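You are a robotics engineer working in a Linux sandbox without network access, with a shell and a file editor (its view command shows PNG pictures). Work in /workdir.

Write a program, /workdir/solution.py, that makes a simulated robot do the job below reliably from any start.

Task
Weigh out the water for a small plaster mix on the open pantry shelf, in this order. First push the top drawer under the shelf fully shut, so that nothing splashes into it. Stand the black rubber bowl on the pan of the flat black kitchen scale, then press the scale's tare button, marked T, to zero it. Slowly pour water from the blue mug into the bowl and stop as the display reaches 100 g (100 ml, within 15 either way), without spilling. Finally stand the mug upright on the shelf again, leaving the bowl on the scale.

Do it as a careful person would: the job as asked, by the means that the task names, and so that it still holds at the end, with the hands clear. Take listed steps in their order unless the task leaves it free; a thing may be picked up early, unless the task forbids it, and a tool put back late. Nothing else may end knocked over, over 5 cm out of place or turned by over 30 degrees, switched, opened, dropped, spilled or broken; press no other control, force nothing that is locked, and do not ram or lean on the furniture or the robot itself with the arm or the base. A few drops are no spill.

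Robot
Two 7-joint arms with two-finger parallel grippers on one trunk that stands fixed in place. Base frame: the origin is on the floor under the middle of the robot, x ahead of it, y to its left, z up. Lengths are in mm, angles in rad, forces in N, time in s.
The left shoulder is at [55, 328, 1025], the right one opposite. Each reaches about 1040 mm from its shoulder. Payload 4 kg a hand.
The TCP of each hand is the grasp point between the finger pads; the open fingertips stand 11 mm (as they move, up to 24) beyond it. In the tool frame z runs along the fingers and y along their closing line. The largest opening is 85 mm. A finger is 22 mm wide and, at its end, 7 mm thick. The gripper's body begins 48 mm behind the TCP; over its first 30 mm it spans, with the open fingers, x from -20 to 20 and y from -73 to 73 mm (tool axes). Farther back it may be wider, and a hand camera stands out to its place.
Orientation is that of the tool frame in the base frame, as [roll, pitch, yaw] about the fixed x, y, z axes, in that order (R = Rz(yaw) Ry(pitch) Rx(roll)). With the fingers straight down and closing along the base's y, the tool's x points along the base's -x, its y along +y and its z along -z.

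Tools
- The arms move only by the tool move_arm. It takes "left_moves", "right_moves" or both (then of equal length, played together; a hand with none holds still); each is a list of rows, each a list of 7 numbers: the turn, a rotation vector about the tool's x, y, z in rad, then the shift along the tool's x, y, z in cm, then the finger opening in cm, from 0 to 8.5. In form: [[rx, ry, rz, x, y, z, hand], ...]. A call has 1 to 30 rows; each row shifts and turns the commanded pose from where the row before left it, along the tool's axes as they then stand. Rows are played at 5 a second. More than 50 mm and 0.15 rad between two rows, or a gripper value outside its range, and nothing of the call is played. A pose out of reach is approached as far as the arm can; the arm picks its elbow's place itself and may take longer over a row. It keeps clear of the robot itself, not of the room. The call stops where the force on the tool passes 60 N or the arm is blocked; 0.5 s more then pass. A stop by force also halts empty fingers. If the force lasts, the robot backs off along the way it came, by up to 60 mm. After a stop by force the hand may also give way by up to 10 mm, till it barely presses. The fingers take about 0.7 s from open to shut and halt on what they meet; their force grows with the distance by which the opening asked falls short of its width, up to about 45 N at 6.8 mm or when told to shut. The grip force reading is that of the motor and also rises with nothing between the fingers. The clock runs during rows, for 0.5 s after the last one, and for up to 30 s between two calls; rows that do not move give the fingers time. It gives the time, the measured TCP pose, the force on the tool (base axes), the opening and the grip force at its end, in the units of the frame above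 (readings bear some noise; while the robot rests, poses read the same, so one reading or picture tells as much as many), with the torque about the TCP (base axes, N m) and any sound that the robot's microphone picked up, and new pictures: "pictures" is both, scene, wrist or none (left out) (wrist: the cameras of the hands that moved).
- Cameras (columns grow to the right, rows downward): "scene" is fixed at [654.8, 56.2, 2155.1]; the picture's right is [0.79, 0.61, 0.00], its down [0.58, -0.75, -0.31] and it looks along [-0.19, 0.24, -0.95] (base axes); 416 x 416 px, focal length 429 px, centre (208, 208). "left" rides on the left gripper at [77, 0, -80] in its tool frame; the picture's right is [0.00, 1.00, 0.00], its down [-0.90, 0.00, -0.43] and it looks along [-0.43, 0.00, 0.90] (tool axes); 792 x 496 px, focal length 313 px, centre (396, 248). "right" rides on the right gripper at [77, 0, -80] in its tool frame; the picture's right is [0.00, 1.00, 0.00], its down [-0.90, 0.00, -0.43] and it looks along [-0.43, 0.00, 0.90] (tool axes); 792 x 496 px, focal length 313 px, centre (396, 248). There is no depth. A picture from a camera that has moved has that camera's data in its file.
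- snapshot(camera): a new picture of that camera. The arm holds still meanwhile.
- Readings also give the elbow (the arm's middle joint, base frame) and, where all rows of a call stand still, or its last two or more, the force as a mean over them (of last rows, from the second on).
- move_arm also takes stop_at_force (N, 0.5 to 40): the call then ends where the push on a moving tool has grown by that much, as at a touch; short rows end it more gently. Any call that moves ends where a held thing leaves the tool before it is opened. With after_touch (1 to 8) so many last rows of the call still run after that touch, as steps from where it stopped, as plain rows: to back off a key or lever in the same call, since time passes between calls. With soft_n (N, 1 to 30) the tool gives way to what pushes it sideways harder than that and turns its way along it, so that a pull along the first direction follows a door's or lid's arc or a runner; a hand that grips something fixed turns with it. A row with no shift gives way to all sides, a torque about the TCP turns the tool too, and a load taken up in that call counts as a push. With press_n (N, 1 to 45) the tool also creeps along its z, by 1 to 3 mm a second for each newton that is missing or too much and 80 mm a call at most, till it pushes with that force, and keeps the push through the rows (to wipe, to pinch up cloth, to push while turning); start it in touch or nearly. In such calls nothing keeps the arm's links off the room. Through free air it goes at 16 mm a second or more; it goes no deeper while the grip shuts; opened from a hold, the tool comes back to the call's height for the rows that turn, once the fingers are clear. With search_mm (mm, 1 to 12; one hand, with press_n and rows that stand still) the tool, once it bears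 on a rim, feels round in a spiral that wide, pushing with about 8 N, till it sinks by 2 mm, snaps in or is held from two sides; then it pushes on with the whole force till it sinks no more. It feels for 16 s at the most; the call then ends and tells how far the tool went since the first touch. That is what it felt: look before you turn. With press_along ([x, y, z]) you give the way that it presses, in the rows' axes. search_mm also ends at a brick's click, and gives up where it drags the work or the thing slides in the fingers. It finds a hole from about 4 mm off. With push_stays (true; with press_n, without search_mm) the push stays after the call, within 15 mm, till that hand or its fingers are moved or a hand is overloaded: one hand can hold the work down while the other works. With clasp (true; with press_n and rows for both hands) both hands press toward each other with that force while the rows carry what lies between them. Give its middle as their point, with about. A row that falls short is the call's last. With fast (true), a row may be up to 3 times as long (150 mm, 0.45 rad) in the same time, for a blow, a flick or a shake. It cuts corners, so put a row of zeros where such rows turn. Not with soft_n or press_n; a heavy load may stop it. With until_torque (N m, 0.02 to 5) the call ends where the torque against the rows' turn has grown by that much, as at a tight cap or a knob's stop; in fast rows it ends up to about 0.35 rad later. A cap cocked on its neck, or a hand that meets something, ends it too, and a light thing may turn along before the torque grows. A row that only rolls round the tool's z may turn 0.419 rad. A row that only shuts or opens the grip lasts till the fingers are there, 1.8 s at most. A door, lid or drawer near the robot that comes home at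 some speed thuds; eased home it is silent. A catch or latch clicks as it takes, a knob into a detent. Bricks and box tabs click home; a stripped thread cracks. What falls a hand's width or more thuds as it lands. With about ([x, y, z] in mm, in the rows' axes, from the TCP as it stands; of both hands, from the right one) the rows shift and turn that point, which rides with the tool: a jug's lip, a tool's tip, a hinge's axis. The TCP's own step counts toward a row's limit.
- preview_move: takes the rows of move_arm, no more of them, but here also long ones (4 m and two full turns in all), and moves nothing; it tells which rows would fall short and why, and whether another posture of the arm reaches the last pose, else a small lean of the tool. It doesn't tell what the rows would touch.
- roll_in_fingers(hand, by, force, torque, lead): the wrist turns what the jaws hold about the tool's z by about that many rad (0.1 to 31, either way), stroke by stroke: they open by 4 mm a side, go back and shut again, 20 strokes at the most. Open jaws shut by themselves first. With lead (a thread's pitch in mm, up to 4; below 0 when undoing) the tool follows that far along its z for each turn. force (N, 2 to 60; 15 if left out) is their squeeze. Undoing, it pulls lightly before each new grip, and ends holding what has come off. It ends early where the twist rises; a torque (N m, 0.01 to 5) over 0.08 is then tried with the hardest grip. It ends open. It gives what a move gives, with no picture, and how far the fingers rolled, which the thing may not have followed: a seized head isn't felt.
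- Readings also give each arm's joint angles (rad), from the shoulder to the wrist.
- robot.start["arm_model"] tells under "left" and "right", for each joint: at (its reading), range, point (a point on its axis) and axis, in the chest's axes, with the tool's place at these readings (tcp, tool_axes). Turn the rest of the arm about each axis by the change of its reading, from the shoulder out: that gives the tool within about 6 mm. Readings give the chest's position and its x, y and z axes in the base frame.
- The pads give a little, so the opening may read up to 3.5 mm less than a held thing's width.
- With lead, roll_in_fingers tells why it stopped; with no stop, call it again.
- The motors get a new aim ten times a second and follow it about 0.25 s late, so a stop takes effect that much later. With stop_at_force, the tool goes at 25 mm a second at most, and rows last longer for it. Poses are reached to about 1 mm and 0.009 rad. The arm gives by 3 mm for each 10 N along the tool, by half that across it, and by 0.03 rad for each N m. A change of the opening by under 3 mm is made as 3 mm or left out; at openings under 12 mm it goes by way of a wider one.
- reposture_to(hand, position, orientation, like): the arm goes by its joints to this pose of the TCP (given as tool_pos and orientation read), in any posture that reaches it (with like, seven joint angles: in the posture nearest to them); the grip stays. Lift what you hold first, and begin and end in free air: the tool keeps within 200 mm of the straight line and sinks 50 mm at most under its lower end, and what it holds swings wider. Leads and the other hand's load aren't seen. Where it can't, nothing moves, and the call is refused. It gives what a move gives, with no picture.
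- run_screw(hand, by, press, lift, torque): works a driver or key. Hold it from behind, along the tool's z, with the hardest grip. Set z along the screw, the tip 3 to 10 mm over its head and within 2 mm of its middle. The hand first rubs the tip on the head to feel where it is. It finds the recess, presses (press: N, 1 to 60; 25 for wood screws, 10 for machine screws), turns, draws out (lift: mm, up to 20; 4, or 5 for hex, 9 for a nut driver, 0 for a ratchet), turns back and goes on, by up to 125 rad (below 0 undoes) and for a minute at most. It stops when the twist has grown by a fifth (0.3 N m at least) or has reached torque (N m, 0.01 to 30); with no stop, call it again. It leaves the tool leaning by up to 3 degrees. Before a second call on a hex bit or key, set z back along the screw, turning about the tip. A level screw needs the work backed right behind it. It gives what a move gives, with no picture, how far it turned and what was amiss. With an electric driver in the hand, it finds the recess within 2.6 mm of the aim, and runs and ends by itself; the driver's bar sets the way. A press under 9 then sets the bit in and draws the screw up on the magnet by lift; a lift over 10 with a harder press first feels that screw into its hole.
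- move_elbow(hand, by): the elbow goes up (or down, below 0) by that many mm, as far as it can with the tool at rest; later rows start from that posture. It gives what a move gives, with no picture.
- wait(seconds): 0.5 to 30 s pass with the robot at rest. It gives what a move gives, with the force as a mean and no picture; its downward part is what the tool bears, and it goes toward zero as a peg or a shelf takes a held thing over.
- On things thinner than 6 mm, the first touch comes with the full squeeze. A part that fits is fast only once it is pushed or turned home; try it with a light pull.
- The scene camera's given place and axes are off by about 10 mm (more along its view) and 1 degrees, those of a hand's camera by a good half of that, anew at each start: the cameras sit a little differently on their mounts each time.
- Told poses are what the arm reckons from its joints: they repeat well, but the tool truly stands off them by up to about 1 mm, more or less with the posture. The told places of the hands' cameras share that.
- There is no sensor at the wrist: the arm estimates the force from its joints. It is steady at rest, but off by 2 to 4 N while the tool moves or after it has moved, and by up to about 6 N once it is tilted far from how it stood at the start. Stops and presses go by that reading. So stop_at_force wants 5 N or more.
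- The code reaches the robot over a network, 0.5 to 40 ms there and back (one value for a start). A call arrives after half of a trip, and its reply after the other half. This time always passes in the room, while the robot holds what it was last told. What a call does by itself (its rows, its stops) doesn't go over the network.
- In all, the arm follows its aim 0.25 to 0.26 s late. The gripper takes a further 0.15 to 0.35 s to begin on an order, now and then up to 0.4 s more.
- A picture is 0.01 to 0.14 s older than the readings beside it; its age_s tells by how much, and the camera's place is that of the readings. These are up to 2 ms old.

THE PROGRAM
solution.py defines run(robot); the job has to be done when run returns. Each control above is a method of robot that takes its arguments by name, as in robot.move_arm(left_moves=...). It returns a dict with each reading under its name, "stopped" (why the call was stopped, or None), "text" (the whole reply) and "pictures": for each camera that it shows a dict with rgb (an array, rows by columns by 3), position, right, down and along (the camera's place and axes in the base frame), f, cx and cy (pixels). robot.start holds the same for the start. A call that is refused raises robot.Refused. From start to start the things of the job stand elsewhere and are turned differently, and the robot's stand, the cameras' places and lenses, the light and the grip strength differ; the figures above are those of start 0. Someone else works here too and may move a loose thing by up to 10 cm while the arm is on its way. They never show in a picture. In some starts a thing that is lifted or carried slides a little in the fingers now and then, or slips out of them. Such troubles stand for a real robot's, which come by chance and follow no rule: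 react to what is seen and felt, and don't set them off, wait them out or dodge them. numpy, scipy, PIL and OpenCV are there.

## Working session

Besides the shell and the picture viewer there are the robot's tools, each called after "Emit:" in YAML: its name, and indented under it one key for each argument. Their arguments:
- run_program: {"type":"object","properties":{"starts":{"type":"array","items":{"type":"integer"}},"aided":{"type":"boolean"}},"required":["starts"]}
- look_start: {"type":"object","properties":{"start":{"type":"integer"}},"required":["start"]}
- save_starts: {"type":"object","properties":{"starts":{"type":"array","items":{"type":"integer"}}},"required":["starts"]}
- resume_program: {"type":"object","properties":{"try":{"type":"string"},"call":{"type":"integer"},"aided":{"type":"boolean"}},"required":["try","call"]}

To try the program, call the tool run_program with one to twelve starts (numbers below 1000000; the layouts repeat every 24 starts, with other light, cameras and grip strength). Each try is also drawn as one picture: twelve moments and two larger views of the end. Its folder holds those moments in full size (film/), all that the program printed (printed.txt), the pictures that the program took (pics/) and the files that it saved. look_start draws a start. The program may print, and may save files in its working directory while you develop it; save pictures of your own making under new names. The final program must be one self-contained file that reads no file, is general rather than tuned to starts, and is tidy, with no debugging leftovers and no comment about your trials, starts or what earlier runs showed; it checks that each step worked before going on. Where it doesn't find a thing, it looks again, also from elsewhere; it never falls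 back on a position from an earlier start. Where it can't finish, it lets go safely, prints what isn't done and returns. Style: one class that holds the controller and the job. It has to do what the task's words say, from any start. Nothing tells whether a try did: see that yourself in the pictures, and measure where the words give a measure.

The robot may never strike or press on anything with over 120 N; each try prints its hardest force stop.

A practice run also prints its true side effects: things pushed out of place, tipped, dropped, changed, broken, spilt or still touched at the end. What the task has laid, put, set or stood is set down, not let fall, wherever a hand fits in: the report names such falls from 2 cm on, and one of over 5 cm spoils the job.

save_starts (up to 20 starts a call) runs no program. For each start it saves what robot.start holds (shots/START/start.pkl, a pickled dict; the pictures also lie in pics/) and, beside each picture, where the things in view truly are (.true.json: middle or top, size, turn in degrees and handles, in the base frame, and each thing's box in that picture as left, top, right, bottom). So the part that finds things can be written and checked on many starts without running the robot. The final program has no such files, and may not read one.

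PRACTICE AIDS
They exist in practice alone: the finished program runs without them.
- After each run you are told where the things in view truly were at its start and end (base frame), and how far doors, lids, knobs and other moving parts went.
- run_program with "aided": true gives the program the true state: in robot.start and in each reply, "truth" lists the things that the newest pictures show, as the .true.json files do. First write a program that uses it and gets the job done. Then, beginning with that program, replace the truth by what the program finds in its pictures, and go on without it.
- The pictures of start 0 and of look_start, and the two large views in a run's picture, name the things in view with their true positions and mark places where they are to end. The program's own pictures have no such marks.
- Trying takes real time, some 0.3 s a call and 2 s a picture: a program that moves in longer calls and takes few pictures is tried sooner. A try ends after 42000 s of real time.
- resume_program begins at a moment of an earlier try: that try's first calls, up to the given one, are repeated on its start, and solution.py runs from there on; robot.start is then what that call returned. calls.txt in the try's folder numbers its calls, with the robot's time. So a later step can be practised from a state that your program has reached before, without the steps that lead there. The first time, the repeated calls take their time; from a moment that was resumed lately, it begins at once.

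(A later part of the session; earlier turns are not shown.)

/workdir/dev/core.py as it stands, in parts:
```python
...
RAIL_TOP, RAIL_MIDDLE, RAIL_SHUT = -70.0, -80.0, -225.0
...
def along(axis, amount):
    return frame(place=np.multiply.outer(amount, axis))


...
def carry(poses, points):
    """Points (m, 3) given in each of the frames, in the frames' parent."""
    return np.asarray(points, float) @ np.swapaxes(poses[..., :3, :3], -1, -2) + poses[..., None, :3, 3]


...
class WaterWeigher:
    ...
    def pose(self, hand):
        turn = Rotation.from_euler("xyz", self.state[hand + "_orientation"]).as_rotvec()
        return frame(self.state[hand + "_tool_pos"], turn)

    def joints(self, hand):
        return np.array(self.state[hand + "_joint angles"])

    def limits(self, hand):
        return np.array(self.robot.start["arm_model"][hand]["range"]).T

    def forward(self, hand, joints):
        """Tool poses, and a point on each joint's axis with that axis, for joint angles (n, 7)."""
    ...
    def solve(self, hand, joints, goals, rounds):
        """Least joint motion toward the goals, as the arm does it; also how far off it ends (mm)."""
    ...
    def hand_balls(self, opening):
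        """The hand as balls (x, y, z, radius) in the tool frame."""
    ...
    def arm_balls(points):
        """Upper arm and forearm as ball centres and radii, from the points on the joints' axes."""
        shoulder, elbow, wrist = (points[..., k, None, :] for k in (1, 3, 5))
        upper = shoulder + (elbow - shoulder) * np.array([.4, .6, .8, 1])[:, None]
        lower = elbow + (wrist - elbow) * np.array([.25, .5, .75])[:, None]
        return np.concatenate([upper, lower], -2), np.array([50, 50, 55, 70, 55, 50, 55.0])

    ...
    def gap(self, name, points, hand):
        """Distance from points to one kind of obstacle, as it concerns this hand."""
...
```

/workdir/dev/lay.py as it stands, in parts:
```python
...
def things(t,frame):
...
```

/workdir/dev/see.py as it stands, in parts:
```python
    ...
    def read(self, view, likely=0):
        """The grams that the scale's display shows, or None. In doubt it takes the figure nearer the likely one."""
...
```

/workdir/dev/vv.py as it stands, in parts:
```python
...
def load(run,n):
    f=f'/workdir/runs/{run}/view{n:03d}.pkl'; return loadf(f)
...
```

View /workdir/dev/m.png

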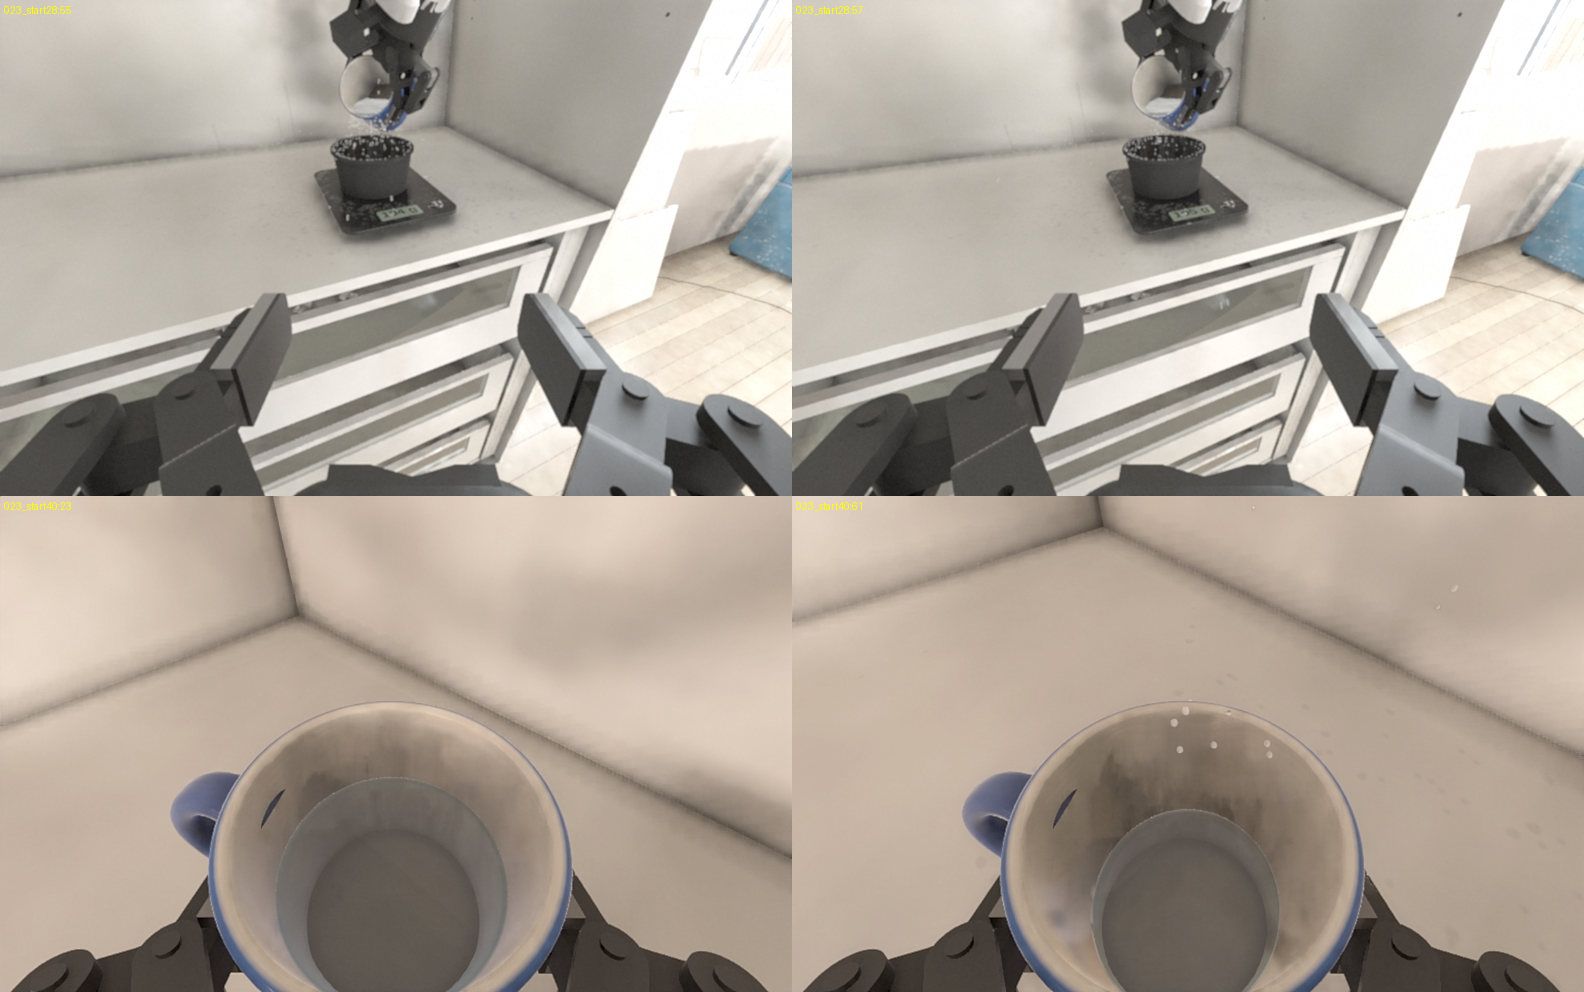

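```bash
cd /workdir; sed -n '22,56p' runs/023_start25/printed.txt | cut -c1-170; cat > /tmp/c.py <<'EOF'
exec(open('/workdir/dev/vv.py').read().split("if __name__")[0])
w,v=load('023_start25',10); h='left'; print(w.joints(h), w.limits(h))
T=w.pose(h); w.things.update(v.T); w.rail=RAIL_SHUT
for d in (0,8,16,24,32,45):
    P=T@along(Z,d); q=w.solve(h,w.joints(h)[None],P[None],5)[0]; b=w.hand_balls(34); c=np.float32(carry(P,b[:,:3])); ca,ra=w.arm_balls(w.forward(h,q)[1])
    print(d,q[0].round(2).tolist(),{n:(round(float((w.gap(n,c,h)-b[:,3]).min())),int((w.gap(n,c,h)-b[:,3]).argmin()),round(float((w.gap(n,np.float32(ca[0]),h)-ra).min()))) for n in ('bowl','shelf','scale','robot','mug')})
EOF
python3 /tmp/c.py; python3 dev/vv.py 2 1.0 023_start25:9,10
```

```text
[  144| 85.0]   v8 scene mug True (0.61, 0.61) q0.51 [-227.2 -197.1    0. ] err [ 0.5 12.8  0. ] -2.3deg
[  145| 85.0]   v8 scene scale True (1.0, 1.0) q0.92 [ 90.8 -81.8   0. ] err [ 4.8 10.5  0. ] -0.3deg
[  145| 85.0]   v8 scene bowl True (1.0, 1.0) q0.78 [ 369.7 -192.     0. ] err [7.1 8.9 0. ]
[  145| 85.0] == place_bowl
[  145| 85.0] PLAN bowl_ways left 5.7 [ 314.  -172.3   54.1] veer 7 dip 30 []
[  163| 97.1]   v9 left bowl True (0.82, 0.82) q0.74 [ 365.  -197.8    0. ] err [ 0.5 -1.2  0. ]
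[  163| 97.1]   bay 0.38 err [3.6 5.4 0. ] -0.3deg
[  163| 97.1] PLAN bowl_ways left 4.6 [ 309.4 -178.    54.1] veer 7 dip 30 []
[  173|103.3]   feel left 12 False [ 290.1 -211.6   75.6] to go 1.1 F [0.8, 1.2, 0.7] []
[  176|104.3]   v10 left bowl True (0.75, 0.75) q0.75 [ 364.1 -199.4    0. ] err [ 0.1 -1.2  0. ]
[  176|104.3]   bay 0.3 err [4.2 7.1 0. ] -0.3deg
[  182|107.3]   feel left 10 True [ 296.5 -202.5   66.1] to go 28.5 F [0.7, -0.1, 0.6] []
setback: the fingers ran against the bowl
[  197|118.1] == survey
[  199|118.1]   v11 scene mug True (0.62, 0.62) q0.5 [-225.9 -194.5    0. ] err [ 0.5 12.8  0. ] -2.3deg
[  200|118.1]   v11 scene scale True (1.0, 1.0) q0.93 [ 92.1 -79.1   0. ] err [ 4.8 10.5  0. ] -0.3deg
[  200|118.1]   v11 scene bowl True (1.0, 1.0) q0.78 [ 364.1 -199.4    0. ] err [ 5.1 -5.2  0. ]
[  200|118.1] == place_bowl
[  200|118.1] PLAN bowl_ways left 5.1 [ 308.4 -179.6   54.1] veer 7 dip 30 []
[  219|129.6]   v12 left bowl True (0.83, 0.83) q0.78 [ 360.3 -194.     0. ] err [ 0.9 -1.3  0. ]
[  219|129.6]   bay 0.41 err [3.6 5.5 0. ] -0.3deg
[  219|129.6] PLAN bowl_ways left 4.8 [ 304.6 -174.5   54.1] veer 7 dip 30 []
[  226|135.0]   feel left 12 False [ 285.  -207.9   75.8] to go 0.6 F [-1.2, 1.6, 1.8] []
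[  229|136.0]   v13 left bowl True (0.75, 0.75) q0.75 [ 359.9 -196.     0. ] err [ 1.1 -1.5  0. ]
[  229|136.0]   bay 0.31 err [4.4 7.4 0. ] -0.3deg
[  234|139.7]   feel left 10 False [ 304.4 -176.5   55.7] to go 1.7 F [-1.4, 0.5, 0.5] []
[  236|141.0]   grip left 8.8 24.1
[  258|150.9]   v14 left scale False (0.1, 0.1) qNone  
[  264|153.8]   feel left 6 True [ 36.2 -46.3  75.8] to go 33.8 F [-0.1, 3.5, -0.1] []
[  277|159.8]   v15 left bowl True (0.75, 0.76) q0.75 [ 88.6 -58.7  18. ] err [ 0.4 -0.4  0. ]
[  277|159.8]   bay 0.49 err [5.2 3.9 0. ] -0.3deg
[  287|166.9] == survey
[  289|166.9]   v16 scene mug True (0.61, 0.61) q0.47 [-226.8 -191.3    0. ] err [ 0.5 12.8  0. ] -2.3deg
[  289|166.9]   v16 scene scale True (0.99, 0.99) q0.92 [ 91.2 -75.9   0. ] err [ 4.8 10.5  0. ] -0.3deg
[  290|166.9]   v16 scene bowl True (0.7, 0.6) q0.4 [ 88.6 -58.7  18. ] err [ 0.4 -0.4  0. ]
[ 0.8  0.8  0.1  1.   0.3  0.3 -0.6] [[-3.1 -2.2 -3.1  0.  -3.1 -2.  -3.1]
 [ 3.1  2.2  3.1  2.5  3.1  2.   3.1]]
0 [0.79, 0.77, 0.11, 1.0, 0.3, 0.35, -0.59] {'bowl': (4, 1, 333), 'shelf': (53, 0, 288), 'scale': (84, 24, 323), 'robot': (325, 48, 228), 'mug': (368, 48, 375)}
8 [0.78, 0.79, 0.11, 0.97, 0.29, 0.35, -0.59] {'bowl': (5, 5, 325), 'shelf': (49, 0, 280), 'scale': (81, 28, 316), 'robot': (325, 48, 229), 'mug': (367, 48, 372)}
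16 [0.77, 0.82, 0.1, 0.94, 0.29, 0.36, -0.58] {'bowl': (5, 9, 317), 'shelf': (45, 0, 273), 'scale': (78, 28, 308), 'robot': (324, 48, 229), 'mug': (366, 48, 369)}
24 [0.77, 0.84, 0.1, 0.91, 0.29, 0.37, -0.57] {'bowl': (2, 17, 309), 'shelf': (41, 0, 265), 'scale': (77, 28, 301), 'robot': (323, 48, 230), 'mug': (365, 48, 367)}
32 [0.76, 0.86, 0.09, 0.88, 0.29, 0.38, -0.57] {'bowl': (-1, 17, 300), 'shelf': (37, 0, 258), 'scale': (74, 32, 293), 'robot': (323, 48, 231), 'mug': (364, 48, 364)}
45 [0.75, 0.9, 0.08, 0.82, 0.28, 0.4, -0.56] {'bowl': (2, 17, 287), 'shelf': (31, 0, 246), 'scale': (70, 32, 281), 'robot': (323, 48, 232), 'mug': (363, 48, 360)}
```

View /workdir/dev/m.png

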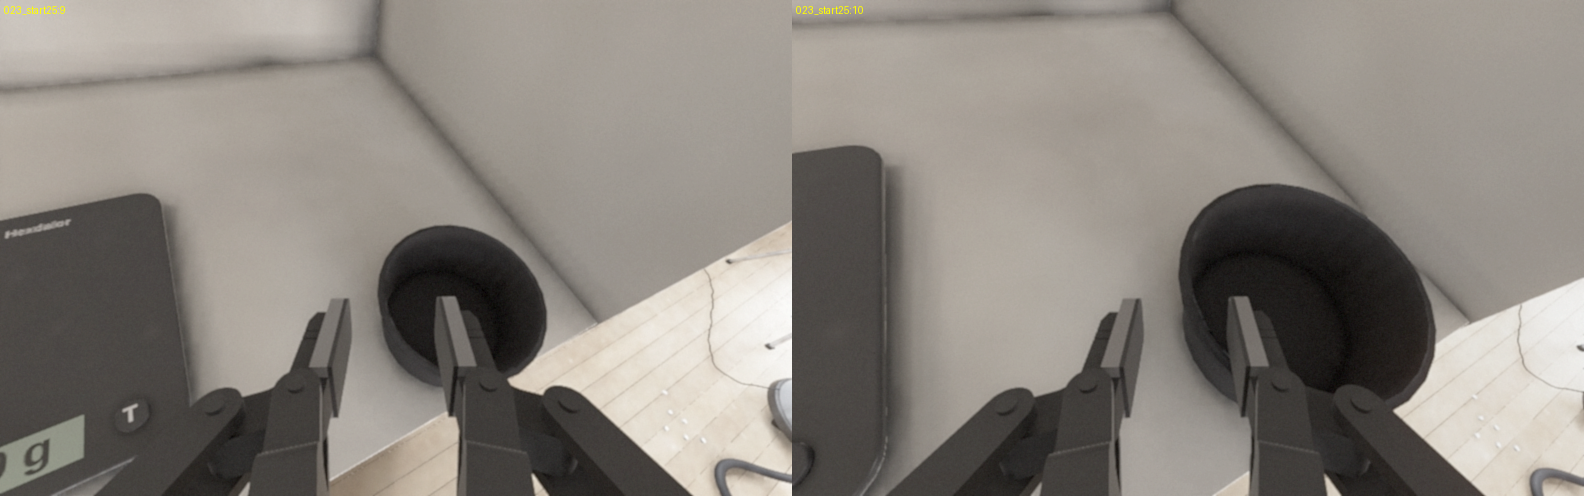

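```bash
cd /workdir; python3 - <<'EOF'
import re,glob,numpy as np
for f in sorted(glob.glob('runs/023_start*/printed.txt')+glob.glob('runs/013_start*/printed.txt')):
    t=open(f).read()
    b=[[float(x) for x in m.split()] for m in re.findall(r'v\d+ (?:left|right) bay \S+ \S+ \[(.*?)\]',t)]
    seg=t[t.index('== shut_drawer'):]; seg=seg[:seg.index('== survey')]
    g=re.findall(r'feel \w+ (\d+) True \[(.*?)\] to go (\S+) F.*?\] (\[.*\])',seg)
    if not g or not b: continue
    e=np.mean(b,0); x=float(g[-1][1].split()[0])
    print(f[5:17], 'bay err',e[:2].round(1),e[5].round(2),'short',[(q[0],round(float(q[2])-30,1),q[3][8:14]) for q in g][:8], 'nominal',round(float(g[-1][2])-30-e[1]-x*np.radians(e[5]),1))
EOF
```

```text
013_start0/p bay err [-0.4  5. ] 0.45 short [('12', 14.0, ' click')] nominal 9.0
013_start1/p bay err [2.6 4.5] 0.1 short [('12', 13.5, ''), ('12', 13.5, ''), ('20', 13.4, ''), ('20', 13.1, ''), ('30', 13.2, ''), ('40', 13.4, '')] nominal 8.9
013_start10/ bay err [-1.6  5.4] -0.15 short [('12', 14.2, ' click')] nominal 8.6
013_start11/ bay err [-3.6  6.4] -0.4 short [('12', 15.7, ' click')] nominal 8.8
013_start13/ bay err [-1.8 -3.8] -0.1 short [('12', 4.4, ''), ('12', 4.4, ''), ('20', 4.4, ''), ('20', 4.4, ''), ('30', 4.4, ''), ('40', 4.4, '')] nominal 8.5
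013_start23/ bay err [-4.2  6.9] -0.05 short [('12', 15.9, ''), ('12', 15.9, ''), ('20', 15.9, ''), ('20', 15.9, ''), ('30', 15.9, ''), ('40', 15.9, '')] nominal 9.0
013_start4/p bay err [-0.6 -0.6] 0.05 short [('12', 7.8, ''), ('12', 8.0, ''), ('20', 8.0, ''), ('20', 8.0, ''), ('30', 8.2, ''), ('40', 8.2, '')] nominal 8.9
013_start5/p bay err [-3.   7.1] -0.3 short [('12', 15.1, ' click')] nominal 8.0
013_start6/p bay err [2.3 5.4] 0.0 short [('12', 13.7, ' click')] nominal 8.4
013_start7/p bay err [2. 4.] 0.05 short [('12', 12.4, ' click')] nominal 8.4
013_start8/p bay err [-1.8 -0.1] 0.05 short [('12', 8.9, ''), ('12', 8.9, ''), ('20', 8.9, ''), ('20', 8.9, ''), ('30', 8.8, ''), ('40', 8.8, '')] nominal 9.1
023_start25/ bay err [5.4 9.8] -0.3 short [('12', 18.2, ' click')] nominal 8.5
023_start28/ bay err [0.4 2.4] 0.1 short [('12', 10.7, ' click')] nominal 8.4
023_start29/ bay err [1.  0.9] 0.25 short [('12', 8.9, ' click')] nominal 8.2
023_start30/ bay err [ 1.  -1.4] 0.4 short [('12', 6.9, ' click')] nominal 8.7
023_start33/ bay err [1.8 3.6] -0.1 short [('12', 11.8, ' click')] nominal 8.0
023_start34/ bay err [-2.6  0.8] -0.35 short [('12', 9.9, ' click')] nominal 8.8
023_start36/ bay err [1.  3.4] -0.15 short [('12', 12.1, ' click')] nominal 8.7
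023_start39/ bay err [0.8 3.8] -0.1 short [('12', 11.7, ' click')] nominal 7.9
023_start40/ bay err [4.2 0.8] 0.45 short [('12', 10.1, ' click')] nominal 8.4
023_start41/ bay err [-5.8 -6.2] 0.0 short [('12', 2.1, ''), ('12', 2.3, ''), ('20', 2.2, ''), ('20', 2.2, ''), ('30', 2.1, ''), ('40', 2.3, '')] nominal 8.5
023_start44/ bay err [ 4.6 11.9] 0.0 short [('12', 20.6, ' click'), ('12', 20.6, ''), ('20', 20.6, ''), ('20', 20.6, ''), ('30', 20.6, ''), ('40', 20.6, ''), ('40', 20.5, ''), ('40', 20.5, '')] nominal 8.6
```

```bash
cd /workdir; wc -l dev/core.py dev/see.py dev/job.py dev/seq.py; cat dev/core.py
```

```text
  536 dev/core.py
  283 dev/see.py
  185 dev/job.py
  378 dev/seq.py
 1382 total
"""Weigh 100 g of water into the rubber bowl on the pantry shelf.

Lengths are in mm and angles in rad. Poses are 4 x 4 frames in the base frame. A thing's frame
lies in the middle of its foot; the mug's x points along its handle and the scale's y away from
its display. The bay's frame lies in the middle of the shelf top, with y pointing into the pantry.
"""
from functools import partial
from itertools import product
from types import SimpleNamespace

import cv2
import numpy as np
from scipy.optimize import least_squares
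from scipy.spatial.transform import Rotation

HANDS = ("left", "right")
LOOSE = ("mug", "scale", "bowl")
DEG = np.pi / 180
X, Y, Z = np.eye(3)

SHELF_HEIGHT = 1034.0
SHELF_HALF = (508.0, 256.0)
SHELF_THICKNESS = 15.0
RAIL_TOP, RAIL_MIDDLE, RAIL_SHUT = -70.0, -80.0, -225.0
SCALE_SIZE = (170.0, 220.0, 18.0)
PAN = (0.0, 18.0, 18.0)
BUTTON = (55.0, -86.0, 21.0)
DISPLAY = (0.0, -86.0, 18.5)
DISPLAY_SIZE = (60.0, 24.0)
# The middle line of each vessel's wall: radius at the foot, radius at the rim, height, half thickness.
WALLS = {"bowl": (51.0, 59.5, 60.0, 2.5), "mug": (37.5, 37.5, 95.0, 1.5)}
HANDLE = np.array([(42, 0, 79), (52, 0, 81), (62, 0, 77), (69, 0, 68), (71, 0, 57), (68, 0, 45),
                   (61, 0, 35), (52, 0, 28), (42, 0, 24)], float)
HANDLE_RADIUS = 7.0
ABOVE_THINGS = 105.0
CAMERA = np.array([[0, -0.903, -0.43, 77], [1, 0, 0, 0], [0, -0.43, 0.903, -80], [0, 0, 0, 1]])
CAMERA_DIP = 25.5 * DEG
# Edges of one open finger's pad in the tool frame, the darker side on their left.
PAD_EDGES = [((11, 43.8, -25), (11, 43.8, 5), 9), ((11, 49, 5), (11, 49, -25), 7),
             ((11, 48.5, -27.8), (11, 44.3, -27.8), 4), ((-9, 42.6, -27.8), (9, 42.6, -27.8), 7),
             ((-11, 42.6, 5), (-11, 42.6, -25), 9), ((6, 42.6, 10.8), (-6, 42.6, 10.8), 7),
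             ((11, 48, 7.3), (11, 44, 7.3), 4)]
MARGINS = {"walls": 8, "shelf": 8, "drawer": 10, "scale": 8, "bowl": 10, "mug": 10, "handle": 10, "robot": 30}

# For finding each thing: the first search's reach, the thing's radius and its edges' full contrast.
SOUGHT = {"bay": (20, 500, 0.12), "scale": (14, 120, 0.5), "bowl": (12, 0, 0.5), "mug": (12, 65, 0.15),
          "rim": (12, 0, 0.25), "display": (4, 30, 0.5), "pads": (1.5, 0, 0.25)}
# The middle lines of the display's bold letters, in hundredths of the font's size.
GLYPHS = {
    "0": "28,64 16,59 11,46 11,21 17,8 28,5 41,10 45,24 45,47 41,59 28,64",
    "1": "12,56 31,63 29,6 12,5 47,6",
    "2": "11,55 18,62 30,64 42,60 45,50 40,38 17,20 8,7 47,6",
    "3": "10,56 19,62 29,64 42,59 45,49 34,35 25,35 34,35 47,21 42,8 28,5 18,6 9,14",
    "4": "39,5 40,62 33,61 5,20 50,19",
    "5": "43,64 13,63 11,37 31,40 42,37 47,25 44,12 34,5 21,6 10,12",
    "6": "43,59 31,64 18,61 10,46 11,19 18,8 30,4 42,9 47,22 42,35 33,38 12,36",
    "7": "9,64 46,62 31,35 24,22 21,5",
    "8": "28,36 17,40 10,53 17,61 28,64 40,61 46,53 38,38 17,35 8,19 14,7 28,4 41,7 47,20 39,33 28,36",
    "9": "11,11 24,5 39,8 46,24 44,51 39,61 27,64 13,59 10,44 14,33 27,30 44,33",
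    "g": "49,43 26,49 15,44 11,28 14,10 25,5 45,9 49,47 48,-5 41,-14 28,-16 14,-11",
    "-": "9,26 24,26",
}
ADVANCES = {"#": 55.6, " ": 27.8, "g": 61.1, "-": 33.3}
FONT_SIZE, LINE_WIDTH = 21.3, 50.4

WIDE = 85.0
# The two grips: the fingers' opening, how far back they start, and the least and most width of a good hold.
PINCH = SimpleNamespace(opening=34.0, back=45.0, least=1.0, most=12.0)
CLASP = SimpleNamespace(opening=WIDE, back=65.0, least=72.0, most=82.0)
TARGET_GRAMS, STOP_GRAMS, ENOUGH_GRAMS = 100, 97, 90
ROUNDS = 16
# How far the mug's lip stands past the bowl's middle, by degrees of tilt; slow water curls back under it.
LIP_PAST_MIDDLE = ((0, 30, 45, 55, 65, 90), (0, 22, 36, 36, 32, 22))
DEEPEST_DIP = 30.0
ASIDES = np.array([-60, -50, -40, -30, -15, 15, 30, 40, 50, 60]) * DEG


def frame(place=(0, 0, 0), turn=(0, 0, 0)):
    """Frames from places and rotation vectors, over any leading axes."""
    place, turn = np.broadcast_arrays(np.asarray(place, float), np.asarray(turn, float))
    out = np.tile(np.eye(4), place.shape[:-1] + (1, 1))
    out[..., :3, :3] = Rotation.from_rotvec(turn.reshape(-1, 3).copy()).as_matrix().reshape(place.shape + (3,))
    out[..., :3, 3] = place
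    return out


def along(axis, amount):
    return frame(place=np.multiply.outer(amount, axis))


def about(axis, angle):
    return frame(turn=np.multiply.outer(angle, axis))


def aim(heading, dip, roll=0.0):
    """The tool pointing toward a heading and dipping under the level, its camera on top."""
    return about(Z, heading) @ about(Y, np.pi / 2 + dip) @ about(Z, np.pi + roll)


def place_of(poses):
    return poses[..., :3, 3]


def heading_of(vectors):
    return np.arctan2(vectors[..., 1], vectors[..., 0])


def turn_of(poses):
    return Rotation.from_matrix(poses[..., :3, :3].reshape(-1, 3, 3)).as_rotvec().reshape(poses.shape[:-2] + (3,))


def upright(poses, height=SHELF_HEIGHT):
    """The frames set upright at a height, keeping their places in plan and their headings."""
    return along(Z, height) @ frame(place_of(poses) * (1, 1, 0)) @ about(Z, heading_of(poses[..., :3, 0]))


def distance(poses, others):
    return np.linalg.norm(place_of(poses) - place_of(others), axis=-1)


def on_scale(pose):
    return pose[2, 3] > SHELF_HEIGHT + SCALE_SIZE[2] - 1


def carry(poses, points):
    """Points (m, 3) given in each of the frames, in the frames' parent."""
    return np.asarray(points, float) @ np.swapaxes(poses[..., :3, :3], -1, -2) + poses[..., None, :3, 3]


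def spoke(radius, height, angle):
    return np.stack([radius * np.cos(angle), radius * np.sin(angle), np.full_like(angle, height)], -1)


def ring(radius, height, count):
    return spoke(radius, height, np.arange(count) * 2 * np.pi / count)


def choices(*options):
    """Every combination of the options, one flat array for each."""
    return [grid.ravel() for grid in np.meshgrid(*[np.asarray(o, float) for o in options], indexing="ij")]


def chain(*parts):
    """Ways (n, k, 4, 4) from single poses (n, 4, 4) and runs of poses (n, j, 4, 4)."""
    return np.concatenate([p[:, None] if p.ndim == 3 else p for p in parts], 1)


def fill(ways, step=30.0, turn=0.13):
    """The ways with enough poses put in that none is over a step or a turn from the last."""
    out = [ways[:, :1]]
    for start, end in zip(np.swapaxes(ways, 0, 1), np.swapaxes(ways, 0, 1)[1:]):
        shift, spin = place_of(end) - place_of(start), turn_of(np.linalg.inv(start) @ end)
        count = max(1, np.linalg.norm(shift, axis=1).max() / step, np.linalg.norm(spin, axis=1).max() / turn)
        share = np.linspace(0, 1, int(np.ceil(count)) + 1)[1:, None]
        out.append(frame(place=shift[:, None] * share) @ start[:, None] @ frame(turn=spin[:, None] * share))
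    return np.concatenate(out, 1)


def box_gap(points, low, high):
    """Signed distance from points to a box."""
    out = np.maximum(np.float32(low) - points, points - np.float32(high))
    return np.linalg.norm(np.maximum(out, 0), axis=-1) + np.minimum(out.max(-1), 0)


def ball_gap(points, balls):
    """Distance from points to the nearest of some balls (x, y, z, radius)."""
    gap = np.full(points.shape[:-1], np.inf, np.float32)
    x, y, z = np.ascontiguousarray(np.moveaxis(points, -1, 0))
    for bx, by, bz, radius in np.float32(balls):
        np.minimum(gap, np.sqrt((x - bx) ** 2 + (y - by) ** 2 + (z - bz) ** 2) - radius, out=gap)
    return gap


def strokes(line):
    """A line of points as short strokes (..., m, 2, 3)."""
    return np.stack([line[..., :-1, :], line[..., 1:, :]], -2)


def arc(radius, height, middle):
    """Circles as 36 strokes each, anticlockwise, with their middle strokes at these angles."""
    return strokes(spoke(radius, height, middle[:, None] + np.linspace(-np.pi, np.pi, 37)))


def rectangle(width, depth, corner, count):
    """The sides of a rectangle round the origin, anticlockwise, without its corners."""
    x, y = width / 2, depth / 2
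    ends = [((x, corner - y, 0), (x, y - corner, 0)), ((x - corner, y, 0), (corner - x, y, 0))]
    half = np.concatenate([strokes(np.linspace(*pair, count + 1)) for pair in ends])
    return np.concatenate([half, -half])


def shifts(xs, ys, zs=(0,)):
    return frame(np.transpose(choices(xs, ys, zs)))


def glyph(letter):
    """A letter's ink, rows running upward; row 48 lies on the display's middle line."""
    line = np.array([point.split(",") for point in GLYPHS[letter].split()], np.int32) + np.int32([0, 24])
    ink = cv2.polylines(np.zeros((100, 62), np.float32), [line], False, 1, 12)
    return cv2.GaussianBlur(ink, (0, 0), 3)[2:98, :int(ADVANCES.get(letter, ADVANCES["#"]))]


def both_ways(lines):
    return np.concatenate([lines, lines[..., ::-1, :]], -3)


def sample(image, pixels):
    """The image at pixels (..., 2); NaN outside it."""
    flat = np.nan_to_num(np.float32(pixels).reshape(-1, 2), nan=-9)
    rows = np.pad(flat, ((0, -len(flat) % 1024), (0, 0))).reshape(-1, 1024, 2)
    values = cv2.remap(image, rows, None, cv2.INTER_LINEAR, borderValue=np.nan)
    return values.ravel()[:len(flat)].reshape(pixels.shape[:-1])


class WaterWeigher:
    """Shuts the drawer, stands the bowl on the scale, tares, pours and puts the mug back."""

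    def __init__(self, robot):
        self.robot = robot
        self.state = robot.start
        self.random = np.random.default_rng(0)
        self.command = {hand: self.pose(hand) for hand in HANDS}
        self.opening = {hand: WIDE for hand in HANDS}
        self.things = {}
        self.rail = RAIL_SHUT - 300
        self.wall_doubt = 40.0
        self.parked = set()
        self.exits = {}
        self.load = None
        self.shut = self.tared = self.poured = self.dry = False
        self.grams = self.setbacks = 0
        self.mount = {camera: np.eye(4) for camera in (*HANDS, "scene")}

    # ---- The arms as the planner knows them ----

    def pose(self, hand):
        turn = Rotation.from_euler("xyz", self.state[hand + "_orientation"]).as_rotvec()
        return frame(self.state[hand + "_tool_pos"], turn)

    def joints(self, hand):
        return np.array(self.state[hand + "_joint angles"])

    def limits(self, hand):
        return np.array(self.robot.start["arm_model"][hand]["range"]).T

    def forward(self, hand, joints):
        """Tool poses, and a point on each joint's axis with that axis, for joint angles (n, 7)."""
        model = self.robot.start["arm_model"][hand]
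        link = np.tile(frame(self.robot.start["chest position"]), (len(joints), 1, 1))
        points, axes = [], []
        for angle, point, axis in zip((joints - model["at"]).T, np.array(model["point"]), np.array(model["axis"])):
            points.append(link[:, :3, :3] @ point + place_of(link))
            axes.append(link[:, :3, :3] @ axis)
            twist = np.zeros((4, 4))
            twist[:3, :3], twist[:3, 3] = np.cross(np.eye(3), axis), np.cross(point, axis)
            angle = angle[:, None, None]
            link = link @ (np.eye(4) + np.sin(angle) * twist + (1 - np.cos(angle)) * (twist @ twist))
        tool = frame(model["tcp"], Rotation.from_matrix(np.transpose(model["tool_axes"])).as_rotvec())
        return link @ tool, np.stack(points, 1), np.stack(axes, 1)

    def solve(self, hand, joints, goals, rounds):
        """Least joint motion toward the goals, as the arm does it; also how far off it ends (mm)."""
        for left in range(rounds, -1, -1):
            tool, points, axes = self.forward(hand, joints)
            spin = np.cross(tool[:, :3, :3], goals[:, :3, :3], axis=1).sum(2) / 2
            error = np.hstack([(place_of(goals) - place_of(tool)) / 300, spin])
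            if not left:
                return joints, np.abs((tool - goals)[:, :3] * [300, 300, 300, 1]).max((1, 2)), points
            jacobian = np.concatenate([np.cross(axes, place_of(tool)[:, None] - points) / 300, axes], 2)
            square = np.swapaxes(jacobian, 1, 2) @ jacobian + 5e-4 * np.eye(6)
            step = (jacobian @ np.linalg.solve(square, error[..., None]))[..., 0]
            step /= np.maximum(1, np.abs(step).max(1, keepdims=True) / 0.5)
            joints = np.clip(joints + step, *self.limits(hand))

    @staticmethod
    def fingertip(opening):
        """How far the fingertips stand beyond the TCP."""
        return 57 * np.sqrt(1 - (opening / 114 - 0.11) ** 2) - 33

    def hand_balls(self, opening):
        """The hand as balls (x, y, z, radius) in the tool frame."""
        half, tip = opening / 2, self.fingertip(opening)
        corner, pivot = np.array([half + 24, tip - 52]), np.array([55 + 0.08 * opening, -66 - 0.26 * opening])
        finger = [(7, half + 4, tip - 4, 4), (4, half + 7, tip - 13, 7), (4, half + 7, tip - 23, 7),
                  (4, half + 7, tip - 33, 7), (9, half + 11, tip - 48, 10), (11, half / 2 + 10, tip / 2 - 62, 8),
                  (6, *corner, 9), (6, *(corner + pivot) / 2, 9), (6, *pivot, 9)]
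        fingers = [(sx * x, sy * y, z, r) for x, y, z, r in finger for sx in (-1, 1) for sy in (-1, 1)]
        body = [(0, 0, -69, 20), (0, -22, -82, 21), (0, 22, -82, 21), (-40, 0, -102, 22), (82, 0, -100, 21),
                (52, 0, -115, 12), (65, -27, -157, 22), (65, 27, -157, 22), (0, 0, -128, 42), (0, 0, -170, 42),
                (0, 0, -215, 42), (0, 0, -255, 44), (0, 0, -305, 60)]
        return np.array(fingers + body, float)

    @staticmethod
    def vessel_balls(name):
        """A vessel's outside as small balls in its own frame."""
        foot, rim, height, half = WALLS[name]
        wall = np.vstack([ring(foot + (rim - foot) * s, half + (height - 2 * half) * s, 16) for s in (0, .4, .7, 1)])
        balls = np.column_stack([wall, np.full(len(wall), half)])
        if name == "mug":
            balls = np.vstack([balls, np.column_stack([HANDLE, np.full(len(HANDLE), HANDLE_RADIUS)])])
        return balls

    @staticmethod
    def arm_balls(points):
        """Upper arm and forearm as ball centres and radii, from the points on the joints' axes."""
        shoulder, elbow, wrist = (points[..., k, None, :] for k in (1, 3, 5))
        upper = shoulder + (elbow - shoulder) * np.array([.4, .6, .8, 1])[:, None]
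        lower = elbow + (wrist - elbow) * np.array([.25, .5, .75])[:, None]
        return np.concatenate([upper, lower], -2), np.array([50, 50, 55, 70, 55, 50, 55.0])

    def body_balls(self, hand, joints):
        """A whole arm with its hand, coarsely, at each of the joint angles (n, 7)."""
        tool, points, _ = self.forward(hand, joints)
        centres, radii = self.arm_balls(points)
        coarse = np.array([(0, -40, -15, 35), (0, 40, -15, 35), (0, -42, -68, 40), (0, 42, -68, 40),
                           (75, 0, -105, 32), (-10, 0, -120, 55), (35, 0, -160, 62), (0, 0, -235, 48),
                           (0, 0, -305, 62)], float)
        centres = np.concatenate([centres, carry(tool, coarse[:, :3])], 1)
        return np.column_stack([centres.reshape(-1, 3), np.tile(np.r_[radii, coarse[:, 3]], len(joints))])

    # ---- Clearance ----

    def gap(self, name, points, hand):
        """Distance from points to one kind of obstacle, as it concerns this hand."""
        if name == "robot":
            other = self.other(hand)
            trunk = np.minimum(box_gap(points, (-100, -470, 0), (170, 470, 745)),
                               box_gap(points, (-90, -32, 0), (-26, 32, 2000)))
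            arm = ball_gap(points, self.body_balls(other, self.joints(other)[None]))
            return np.minimum(np.minimum(trunk, arm), points[..., 0] + 300)
        owner = {"handle": "mug", "mug": "mug", "bowl": "bowl", "scale": "scale"}.get(name, "bay")
        if owner not in self.things:
            return np.full(points.shape[:-1], np.inf)
        pose = np.float32(self.things[owner])
        local = (points - place_of(pose)) @ pose[:3, :3]
        wide, deep = SHELF_HALF
        if name == "walls":
            out, inward = wide - np.abs(local[..., 0]), -deep - local[..., 1]
            sides = np.hypot(np.maximum(out, 0), np.maximum(inward, 0)) + np.minimum(np.maximum(out, inward), 0)
            return np.minimum(sides, deep - local[..., 1]) - self.wall_doubt
        if name in ("shelf", "things"):
            top = ABOVE_THINGS if name == "things" else 0
            front = -deep - 35 * (name == "things")
            return box_gap(local, (-wide, front, -SHELF_THICKNESS), (wide, deep, top))
        if name == "drawer":
            return box_gap(local, (-wide, self.rail, -1100), (wide, deep, RAIL_TOP))
        if name == "scale":
            half = np.array(SCALE_SIZE) / 2
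            return box_gap(local - np.float32(Z * half), -half, half)
        if name == "handle":
            return ball_gap(local, self.vessel_balls("mug")[-len(HANDLE):])
        foot, rim, height, half = WALLS[name]
        level = np.clip(local[..., 2], 0, height - half)
        aside = np.hypot(local[..., 0], local[..., 1]) - foot - (rim - foot) * level / height
        return np.hypot(aside, local[..., 2] - level) - half

    def crowding(self, hand, centres, radii, margins, ease=8.0):
        """For each row of ball centres a cost that grows near obstacles; infinite within a margin."""
        cost = np.zeros(len(centres))
        centres = np.float32(centres)
        for name, margin in margins.items():
            alive = np.flatnonzero(np.isfinite(cost))
            if margin is not None and len(alive):
                spare = (self.gap(name, centres[alive], hand) - radii).reshape(len(alive), -1).min(1) - margin
                cost[alive] += np.where(spare < 0, np.inf, 2 * np.exp(-np.abs(spare) / ease))
        return cost

    @staticmethod
    def own(name):
        """Margins that leave out a vessel which is being carried."""
        return dict.fromkeys(("mug", "handle") if name == "mug" else (name,))

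    def hand_cost(self, hand, ways, opening, **margins):
        balls = self.hand_balls(opening)
        return self.crowding(hand, carry(fill(ways), balls[:, :3]), balls[:, 3], {**MARGINS, **margins})

    def load_cost(self, hand, ways, name, **margins):
        """The cost of a vessel's own ways, which may start or end on the shelf."""
        balls = self.vessel_balls(name)
        margins = {**MARGINS, **self.own(name), "shelf": None, "drawer": None, **margins}
        return self.crowding(hand, carry(fill(ways), balls[:, :3]), balls[:, 3], margins)

    # ---- Planning ----

    @staticmethod
    def other(hand):
        return HANDS[hand == "left"]

    def bearing(self, hand, pose):
        """The heading from this hand's shoulder to a frame."""
        return heading_of(place_of(pose) - self.robot.start["arm_model"][hand]["point"][1])

    def overreach(self, hand, ways):
        """A cost for ways that take the wrist very far from the shoulder or very near it."""
        shoulder = np.add(self.robot.start["arm_model"][hand]["point"][1], self.robot.start["chest position"])
        reach = np.linalg.norm(carry(ways, [(0, 0, -310)])[..., 0, :] - shoulder, axis=-1)
        spare = np.minimum(728 - reach, reach - 265).min(1)
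        return np.where(spare < 0, np.inf, 2 * np.exp(-np.abs(spare) / 25))

    def postures(self, hand, ways, from_here=False, tries=8):
        """The arm's cost for each way, and its joint angles along it from the best posture.

        from_here leads the ways on from the present posture.
        """
        count, (low, high) = len(ways), self.limits(hand)
        if from_here:
            steps, tries = fill(chain(np.tile(self.command[hand], (count, 1, 1)), ways)), 1
            joints = np.tile(self.joints(hand), (count, 1))
        else:
            steps = np.repeat(fill(ways), tries, 0)
            joints = self.random.uniform((-1.5, .2, -2, .8, -1.8, -1.5, -2.2), (1, 1.2, 1, 2, 1.8, 1.5, 2.2),
                                         (count * tries, 7))
            joints[::tries] = self.joints(hand)
        joints = self.solve(hand, joints, steps[:, 0], 3 if from_here else 20)[0]
        track, misses, points = [], [], []
        for goals in np.swapaxes(steps, 0, 1):
            joints, miss, axis_points = self.solve(hand, joints, goals, 2)
            track.append(joints), misses.append(miss), points.append(axis_points)
        track, points = np.stack(track, 1), np.stack(points, 1)
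        spare = np.minimum(track - low, high - track).min(1)
        spare[:, 3] = np.minimum(spare[:, 3], track[:, :, 3].min(1) - 0.25)
        pace = np.abs(np.diff(track, axis=1, prepend=track[:, :1])).max((1, 2))
        cost = 3 * np.exp(-spare / 0.15).sum(1) + 12 * pace ** 2 + 0.08 * np.abs(track[:, 0] - self.joints(hand)).sum(1)
        cost += np.maximum(0, SHELF_HEIGHT + 120 - points[:, :, 3, 2].min(1)) / 100
        cost[(np.max(misses, 0) > 2) | (spare.min(1) < (0 if from_here else 0.06)) | (pace > 0.6)] = np.inf
        alive = np.isfinite(cost)
        if alive.any():
            room = {"walls": 10, "shelf": 10, "drawer": 10, "bowl": 15, "mug": 15, "robot": 15 if from_here else 30}
            cost[alive] += self.crowding(hand, *self.arm_balls(points[alive]), room, ease=25)
        best = cost.reshape(count, tries).argmin(1) + np.arange(count) * tries
        return cost[best], track[best]

    def plans(self, hand, ways_for, from_here, keep):
        """Such of the more promising ways as the arm can follow. After setbacks others get their chance."""
        ways, cost, *settings = ways_for(hand)
        cost = cost + self.overreach(hand, ways) + min(self.setbacks, 4) * self.random.random(len(cost))
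        order = np.argsort(cost)[:np.isfinite(cost).sum()]
        if not len(order):
            return []
        if len(order) > keep:
            order = order[np.int32(np.linspace(0, 1, keep) ** 2.5 * (len(order) - keep)) + np.arange(keep)]
        return [SimpleNamespace(hand=hand, way=ways[index], cost=cost[index] + arm, track=track,
                                settings=[setting[index] for setting in settings])
                for index, arm, track in zip(order, *self.postures(hand, ways[order], from_here)) if np.isfinite(arm)]

    def choose(self, ways_for, hands=HANDS, from_here=False, suits=None, keep=100):
        """The best plan for any of the hands that suits, or None."""
        plans = [plan for hand in hands for plan in self.plans(hand, ways_for, from_here, keep)]
        return next(filter(suits, sorted(plans, key=lambda plan: plan.cost)), None)

    # ---- Moving ----

    def play(self, hand, steps, **options):
        """Moves through closely spaced poses. Returns why the move was stopped, if it was."""
        self.parked.discard(hand)
        for first in range(0, len(steps), 30):
            part = steps[first:first + 30]
            moves = np.linalg.inv(np.concatenate([self.command[hand][None], part[:-1]])) @ part
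            rows = np.column_stack([turn_of(moves), place_of(moves) / 10, np.full(len(part), self.opening[hand] / 10)])
            self.state = self.robot.move_arm(**{hand + "_moves": rows.tolist()}, **options)
            short = "out of reach" in self.state["text"]
            self.command[hand] = self.pose(hand) if self.state["stopped"] or short else part[-1]
            if short:
                raise RuntimeError(f"the {hand} arm fell short of its way")
            if "left the tool" in self.state["text"]:
                self.load, self.exits[hand] = None, ()
                raise RuntimeError("the vessel slipped from the fingers")
            if self.state["stopped"]:
                return self.state["stopped"]
        return None

    def feel(self, hand, goal, force, step=4.0):
        """Moves slowly toward the goal till the push has grown by this force. Tells whether it did."""
        steps = fill(np.array([[self.command[hand], goal]]), step, 0.02)[0, 1:]
        return bool(self.play(hand, steps, stop_at_force=force))

    def go(self, hand, *poses, step=30.0, turn=0.1):
        """Moves through the poses, easing off toward the last; any stop is an error."""
        steps = fill(np.array([[self.command[hand], *poses]]), step, turn)
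        steps = np.concatenate([steps[0, 1:-1], fill(steps[:, -2:], step / 2, turn / 2)[0, 1:]])
        stopped = self.play(hand, steps)
        if stopped:
            raise RuntimeError(stopped)

    def grip(self, hand, opening):
        """Sets the fingers and returns the opening that they come to."""
        self.opening[hand] = opening
        self.play(hand, self.command[hand][None])
        return self.state[hand + "_grip_width"]

    def detour_cost(self, hand, vias, goal, count):
        """The cost of going by the joints to a posture through each of the vias, looked at in so many steps.

        Where the way begins or ends within a margin, that margin is narrowed to suit.
        """
        tracks = np.concatenate([np.linspace(self.joints(hand), vias, count, axis=1),
                                 np.linspace(vias, goal, count, axis=1)], 1)
        tools, points, _ = self.forward(hand, tracks.reshape(-1, 7))
        (centres, radii), balls = self.arm_balls(points), self.hand_balls(WIDE)
        centres = np.float32(np.concatenate([centres, carry(tools, balls[:, :3])], 1))
        radii = np.r_[radii, balls[:, 3]]
        margins = {name: min(margin, (self.gap(name, centres[[0, -1]], hand) - radii).min() - 1)
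                   for name, margin in {"walls": 7, "things": 0, "drawer": 7, "robot": 20}.items()}
        cost = self.crowding(hand, centres, radii, margins, ease=35).reshape(len(vias), -1)
        return cost.max(1) + 3 * cost.mean(1) + 0.5 * np.linalg.norm(np.diff(tracks, axis=1), axis=2).sum(1)

    def swing(self, hand, goal):
        """Goes by the joints to a posture, staying above everything that may stand on the shelf."""
        self.parked.discard(hand)
        start = self.joints(hand)
        for spread in (0.5, 1.0, 1.5):
            vias = (start + goal) / 2 + self.random.normal(size=(120, 7)) * np.linspace(0, spread, 120)[:, None]
            vias = np.clip(vias, *(self.limits(hand) * 0.95 + 0.02))
            best = np.argsort(self.detour_cost(hand, vias, goal, 12))[:16]
            cost = self.detour_cost(hand, vias[best], goal, 90)
            if np.isfinite(cost.min()):
                break
        else:
            raise RuntimeError(f"no free way for the {hand} arm")
        via = vias[best[cost.argmin()]]
        legs = [(start, goal)] if best[cost.argmin()] == 0 else [(start, via), (via, goal)]
        for first, last in legs:
            for joints in np.linspace(first, last, int(np.abs(last - first).max() / 0.8) + 2)[1:]:
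                tool = self.forward(hand, joints[None])[0][0]
                self.state = self.robot.reposture_to(
                    hand=hand, position=place_of(tool).tolist(), like=joints.tolist(),
                    orientation=Rotation.from_matrix(tool[:3, :3]).as_euler("xyz").tolist())
                self.command[hand] = self.pose(hand)
                if self.state["stopped"]:
                    raise RuntimeError(self.state["stopped"])

    def lifted(self, poses, spare=25.0):
        """The tool poses raised till the whole hand is above everything on the shelf."""
        balls = self.hand_balls(WIDE)
        lowest = (carry(poses, balls[:, :3])[..., 2] - balls[:, 3]).min(-1)
        return along(Z, np.maximum(0, SHELF_HEIGHT + ABOVE_THINGS + spare - lowest)) @ poses
```

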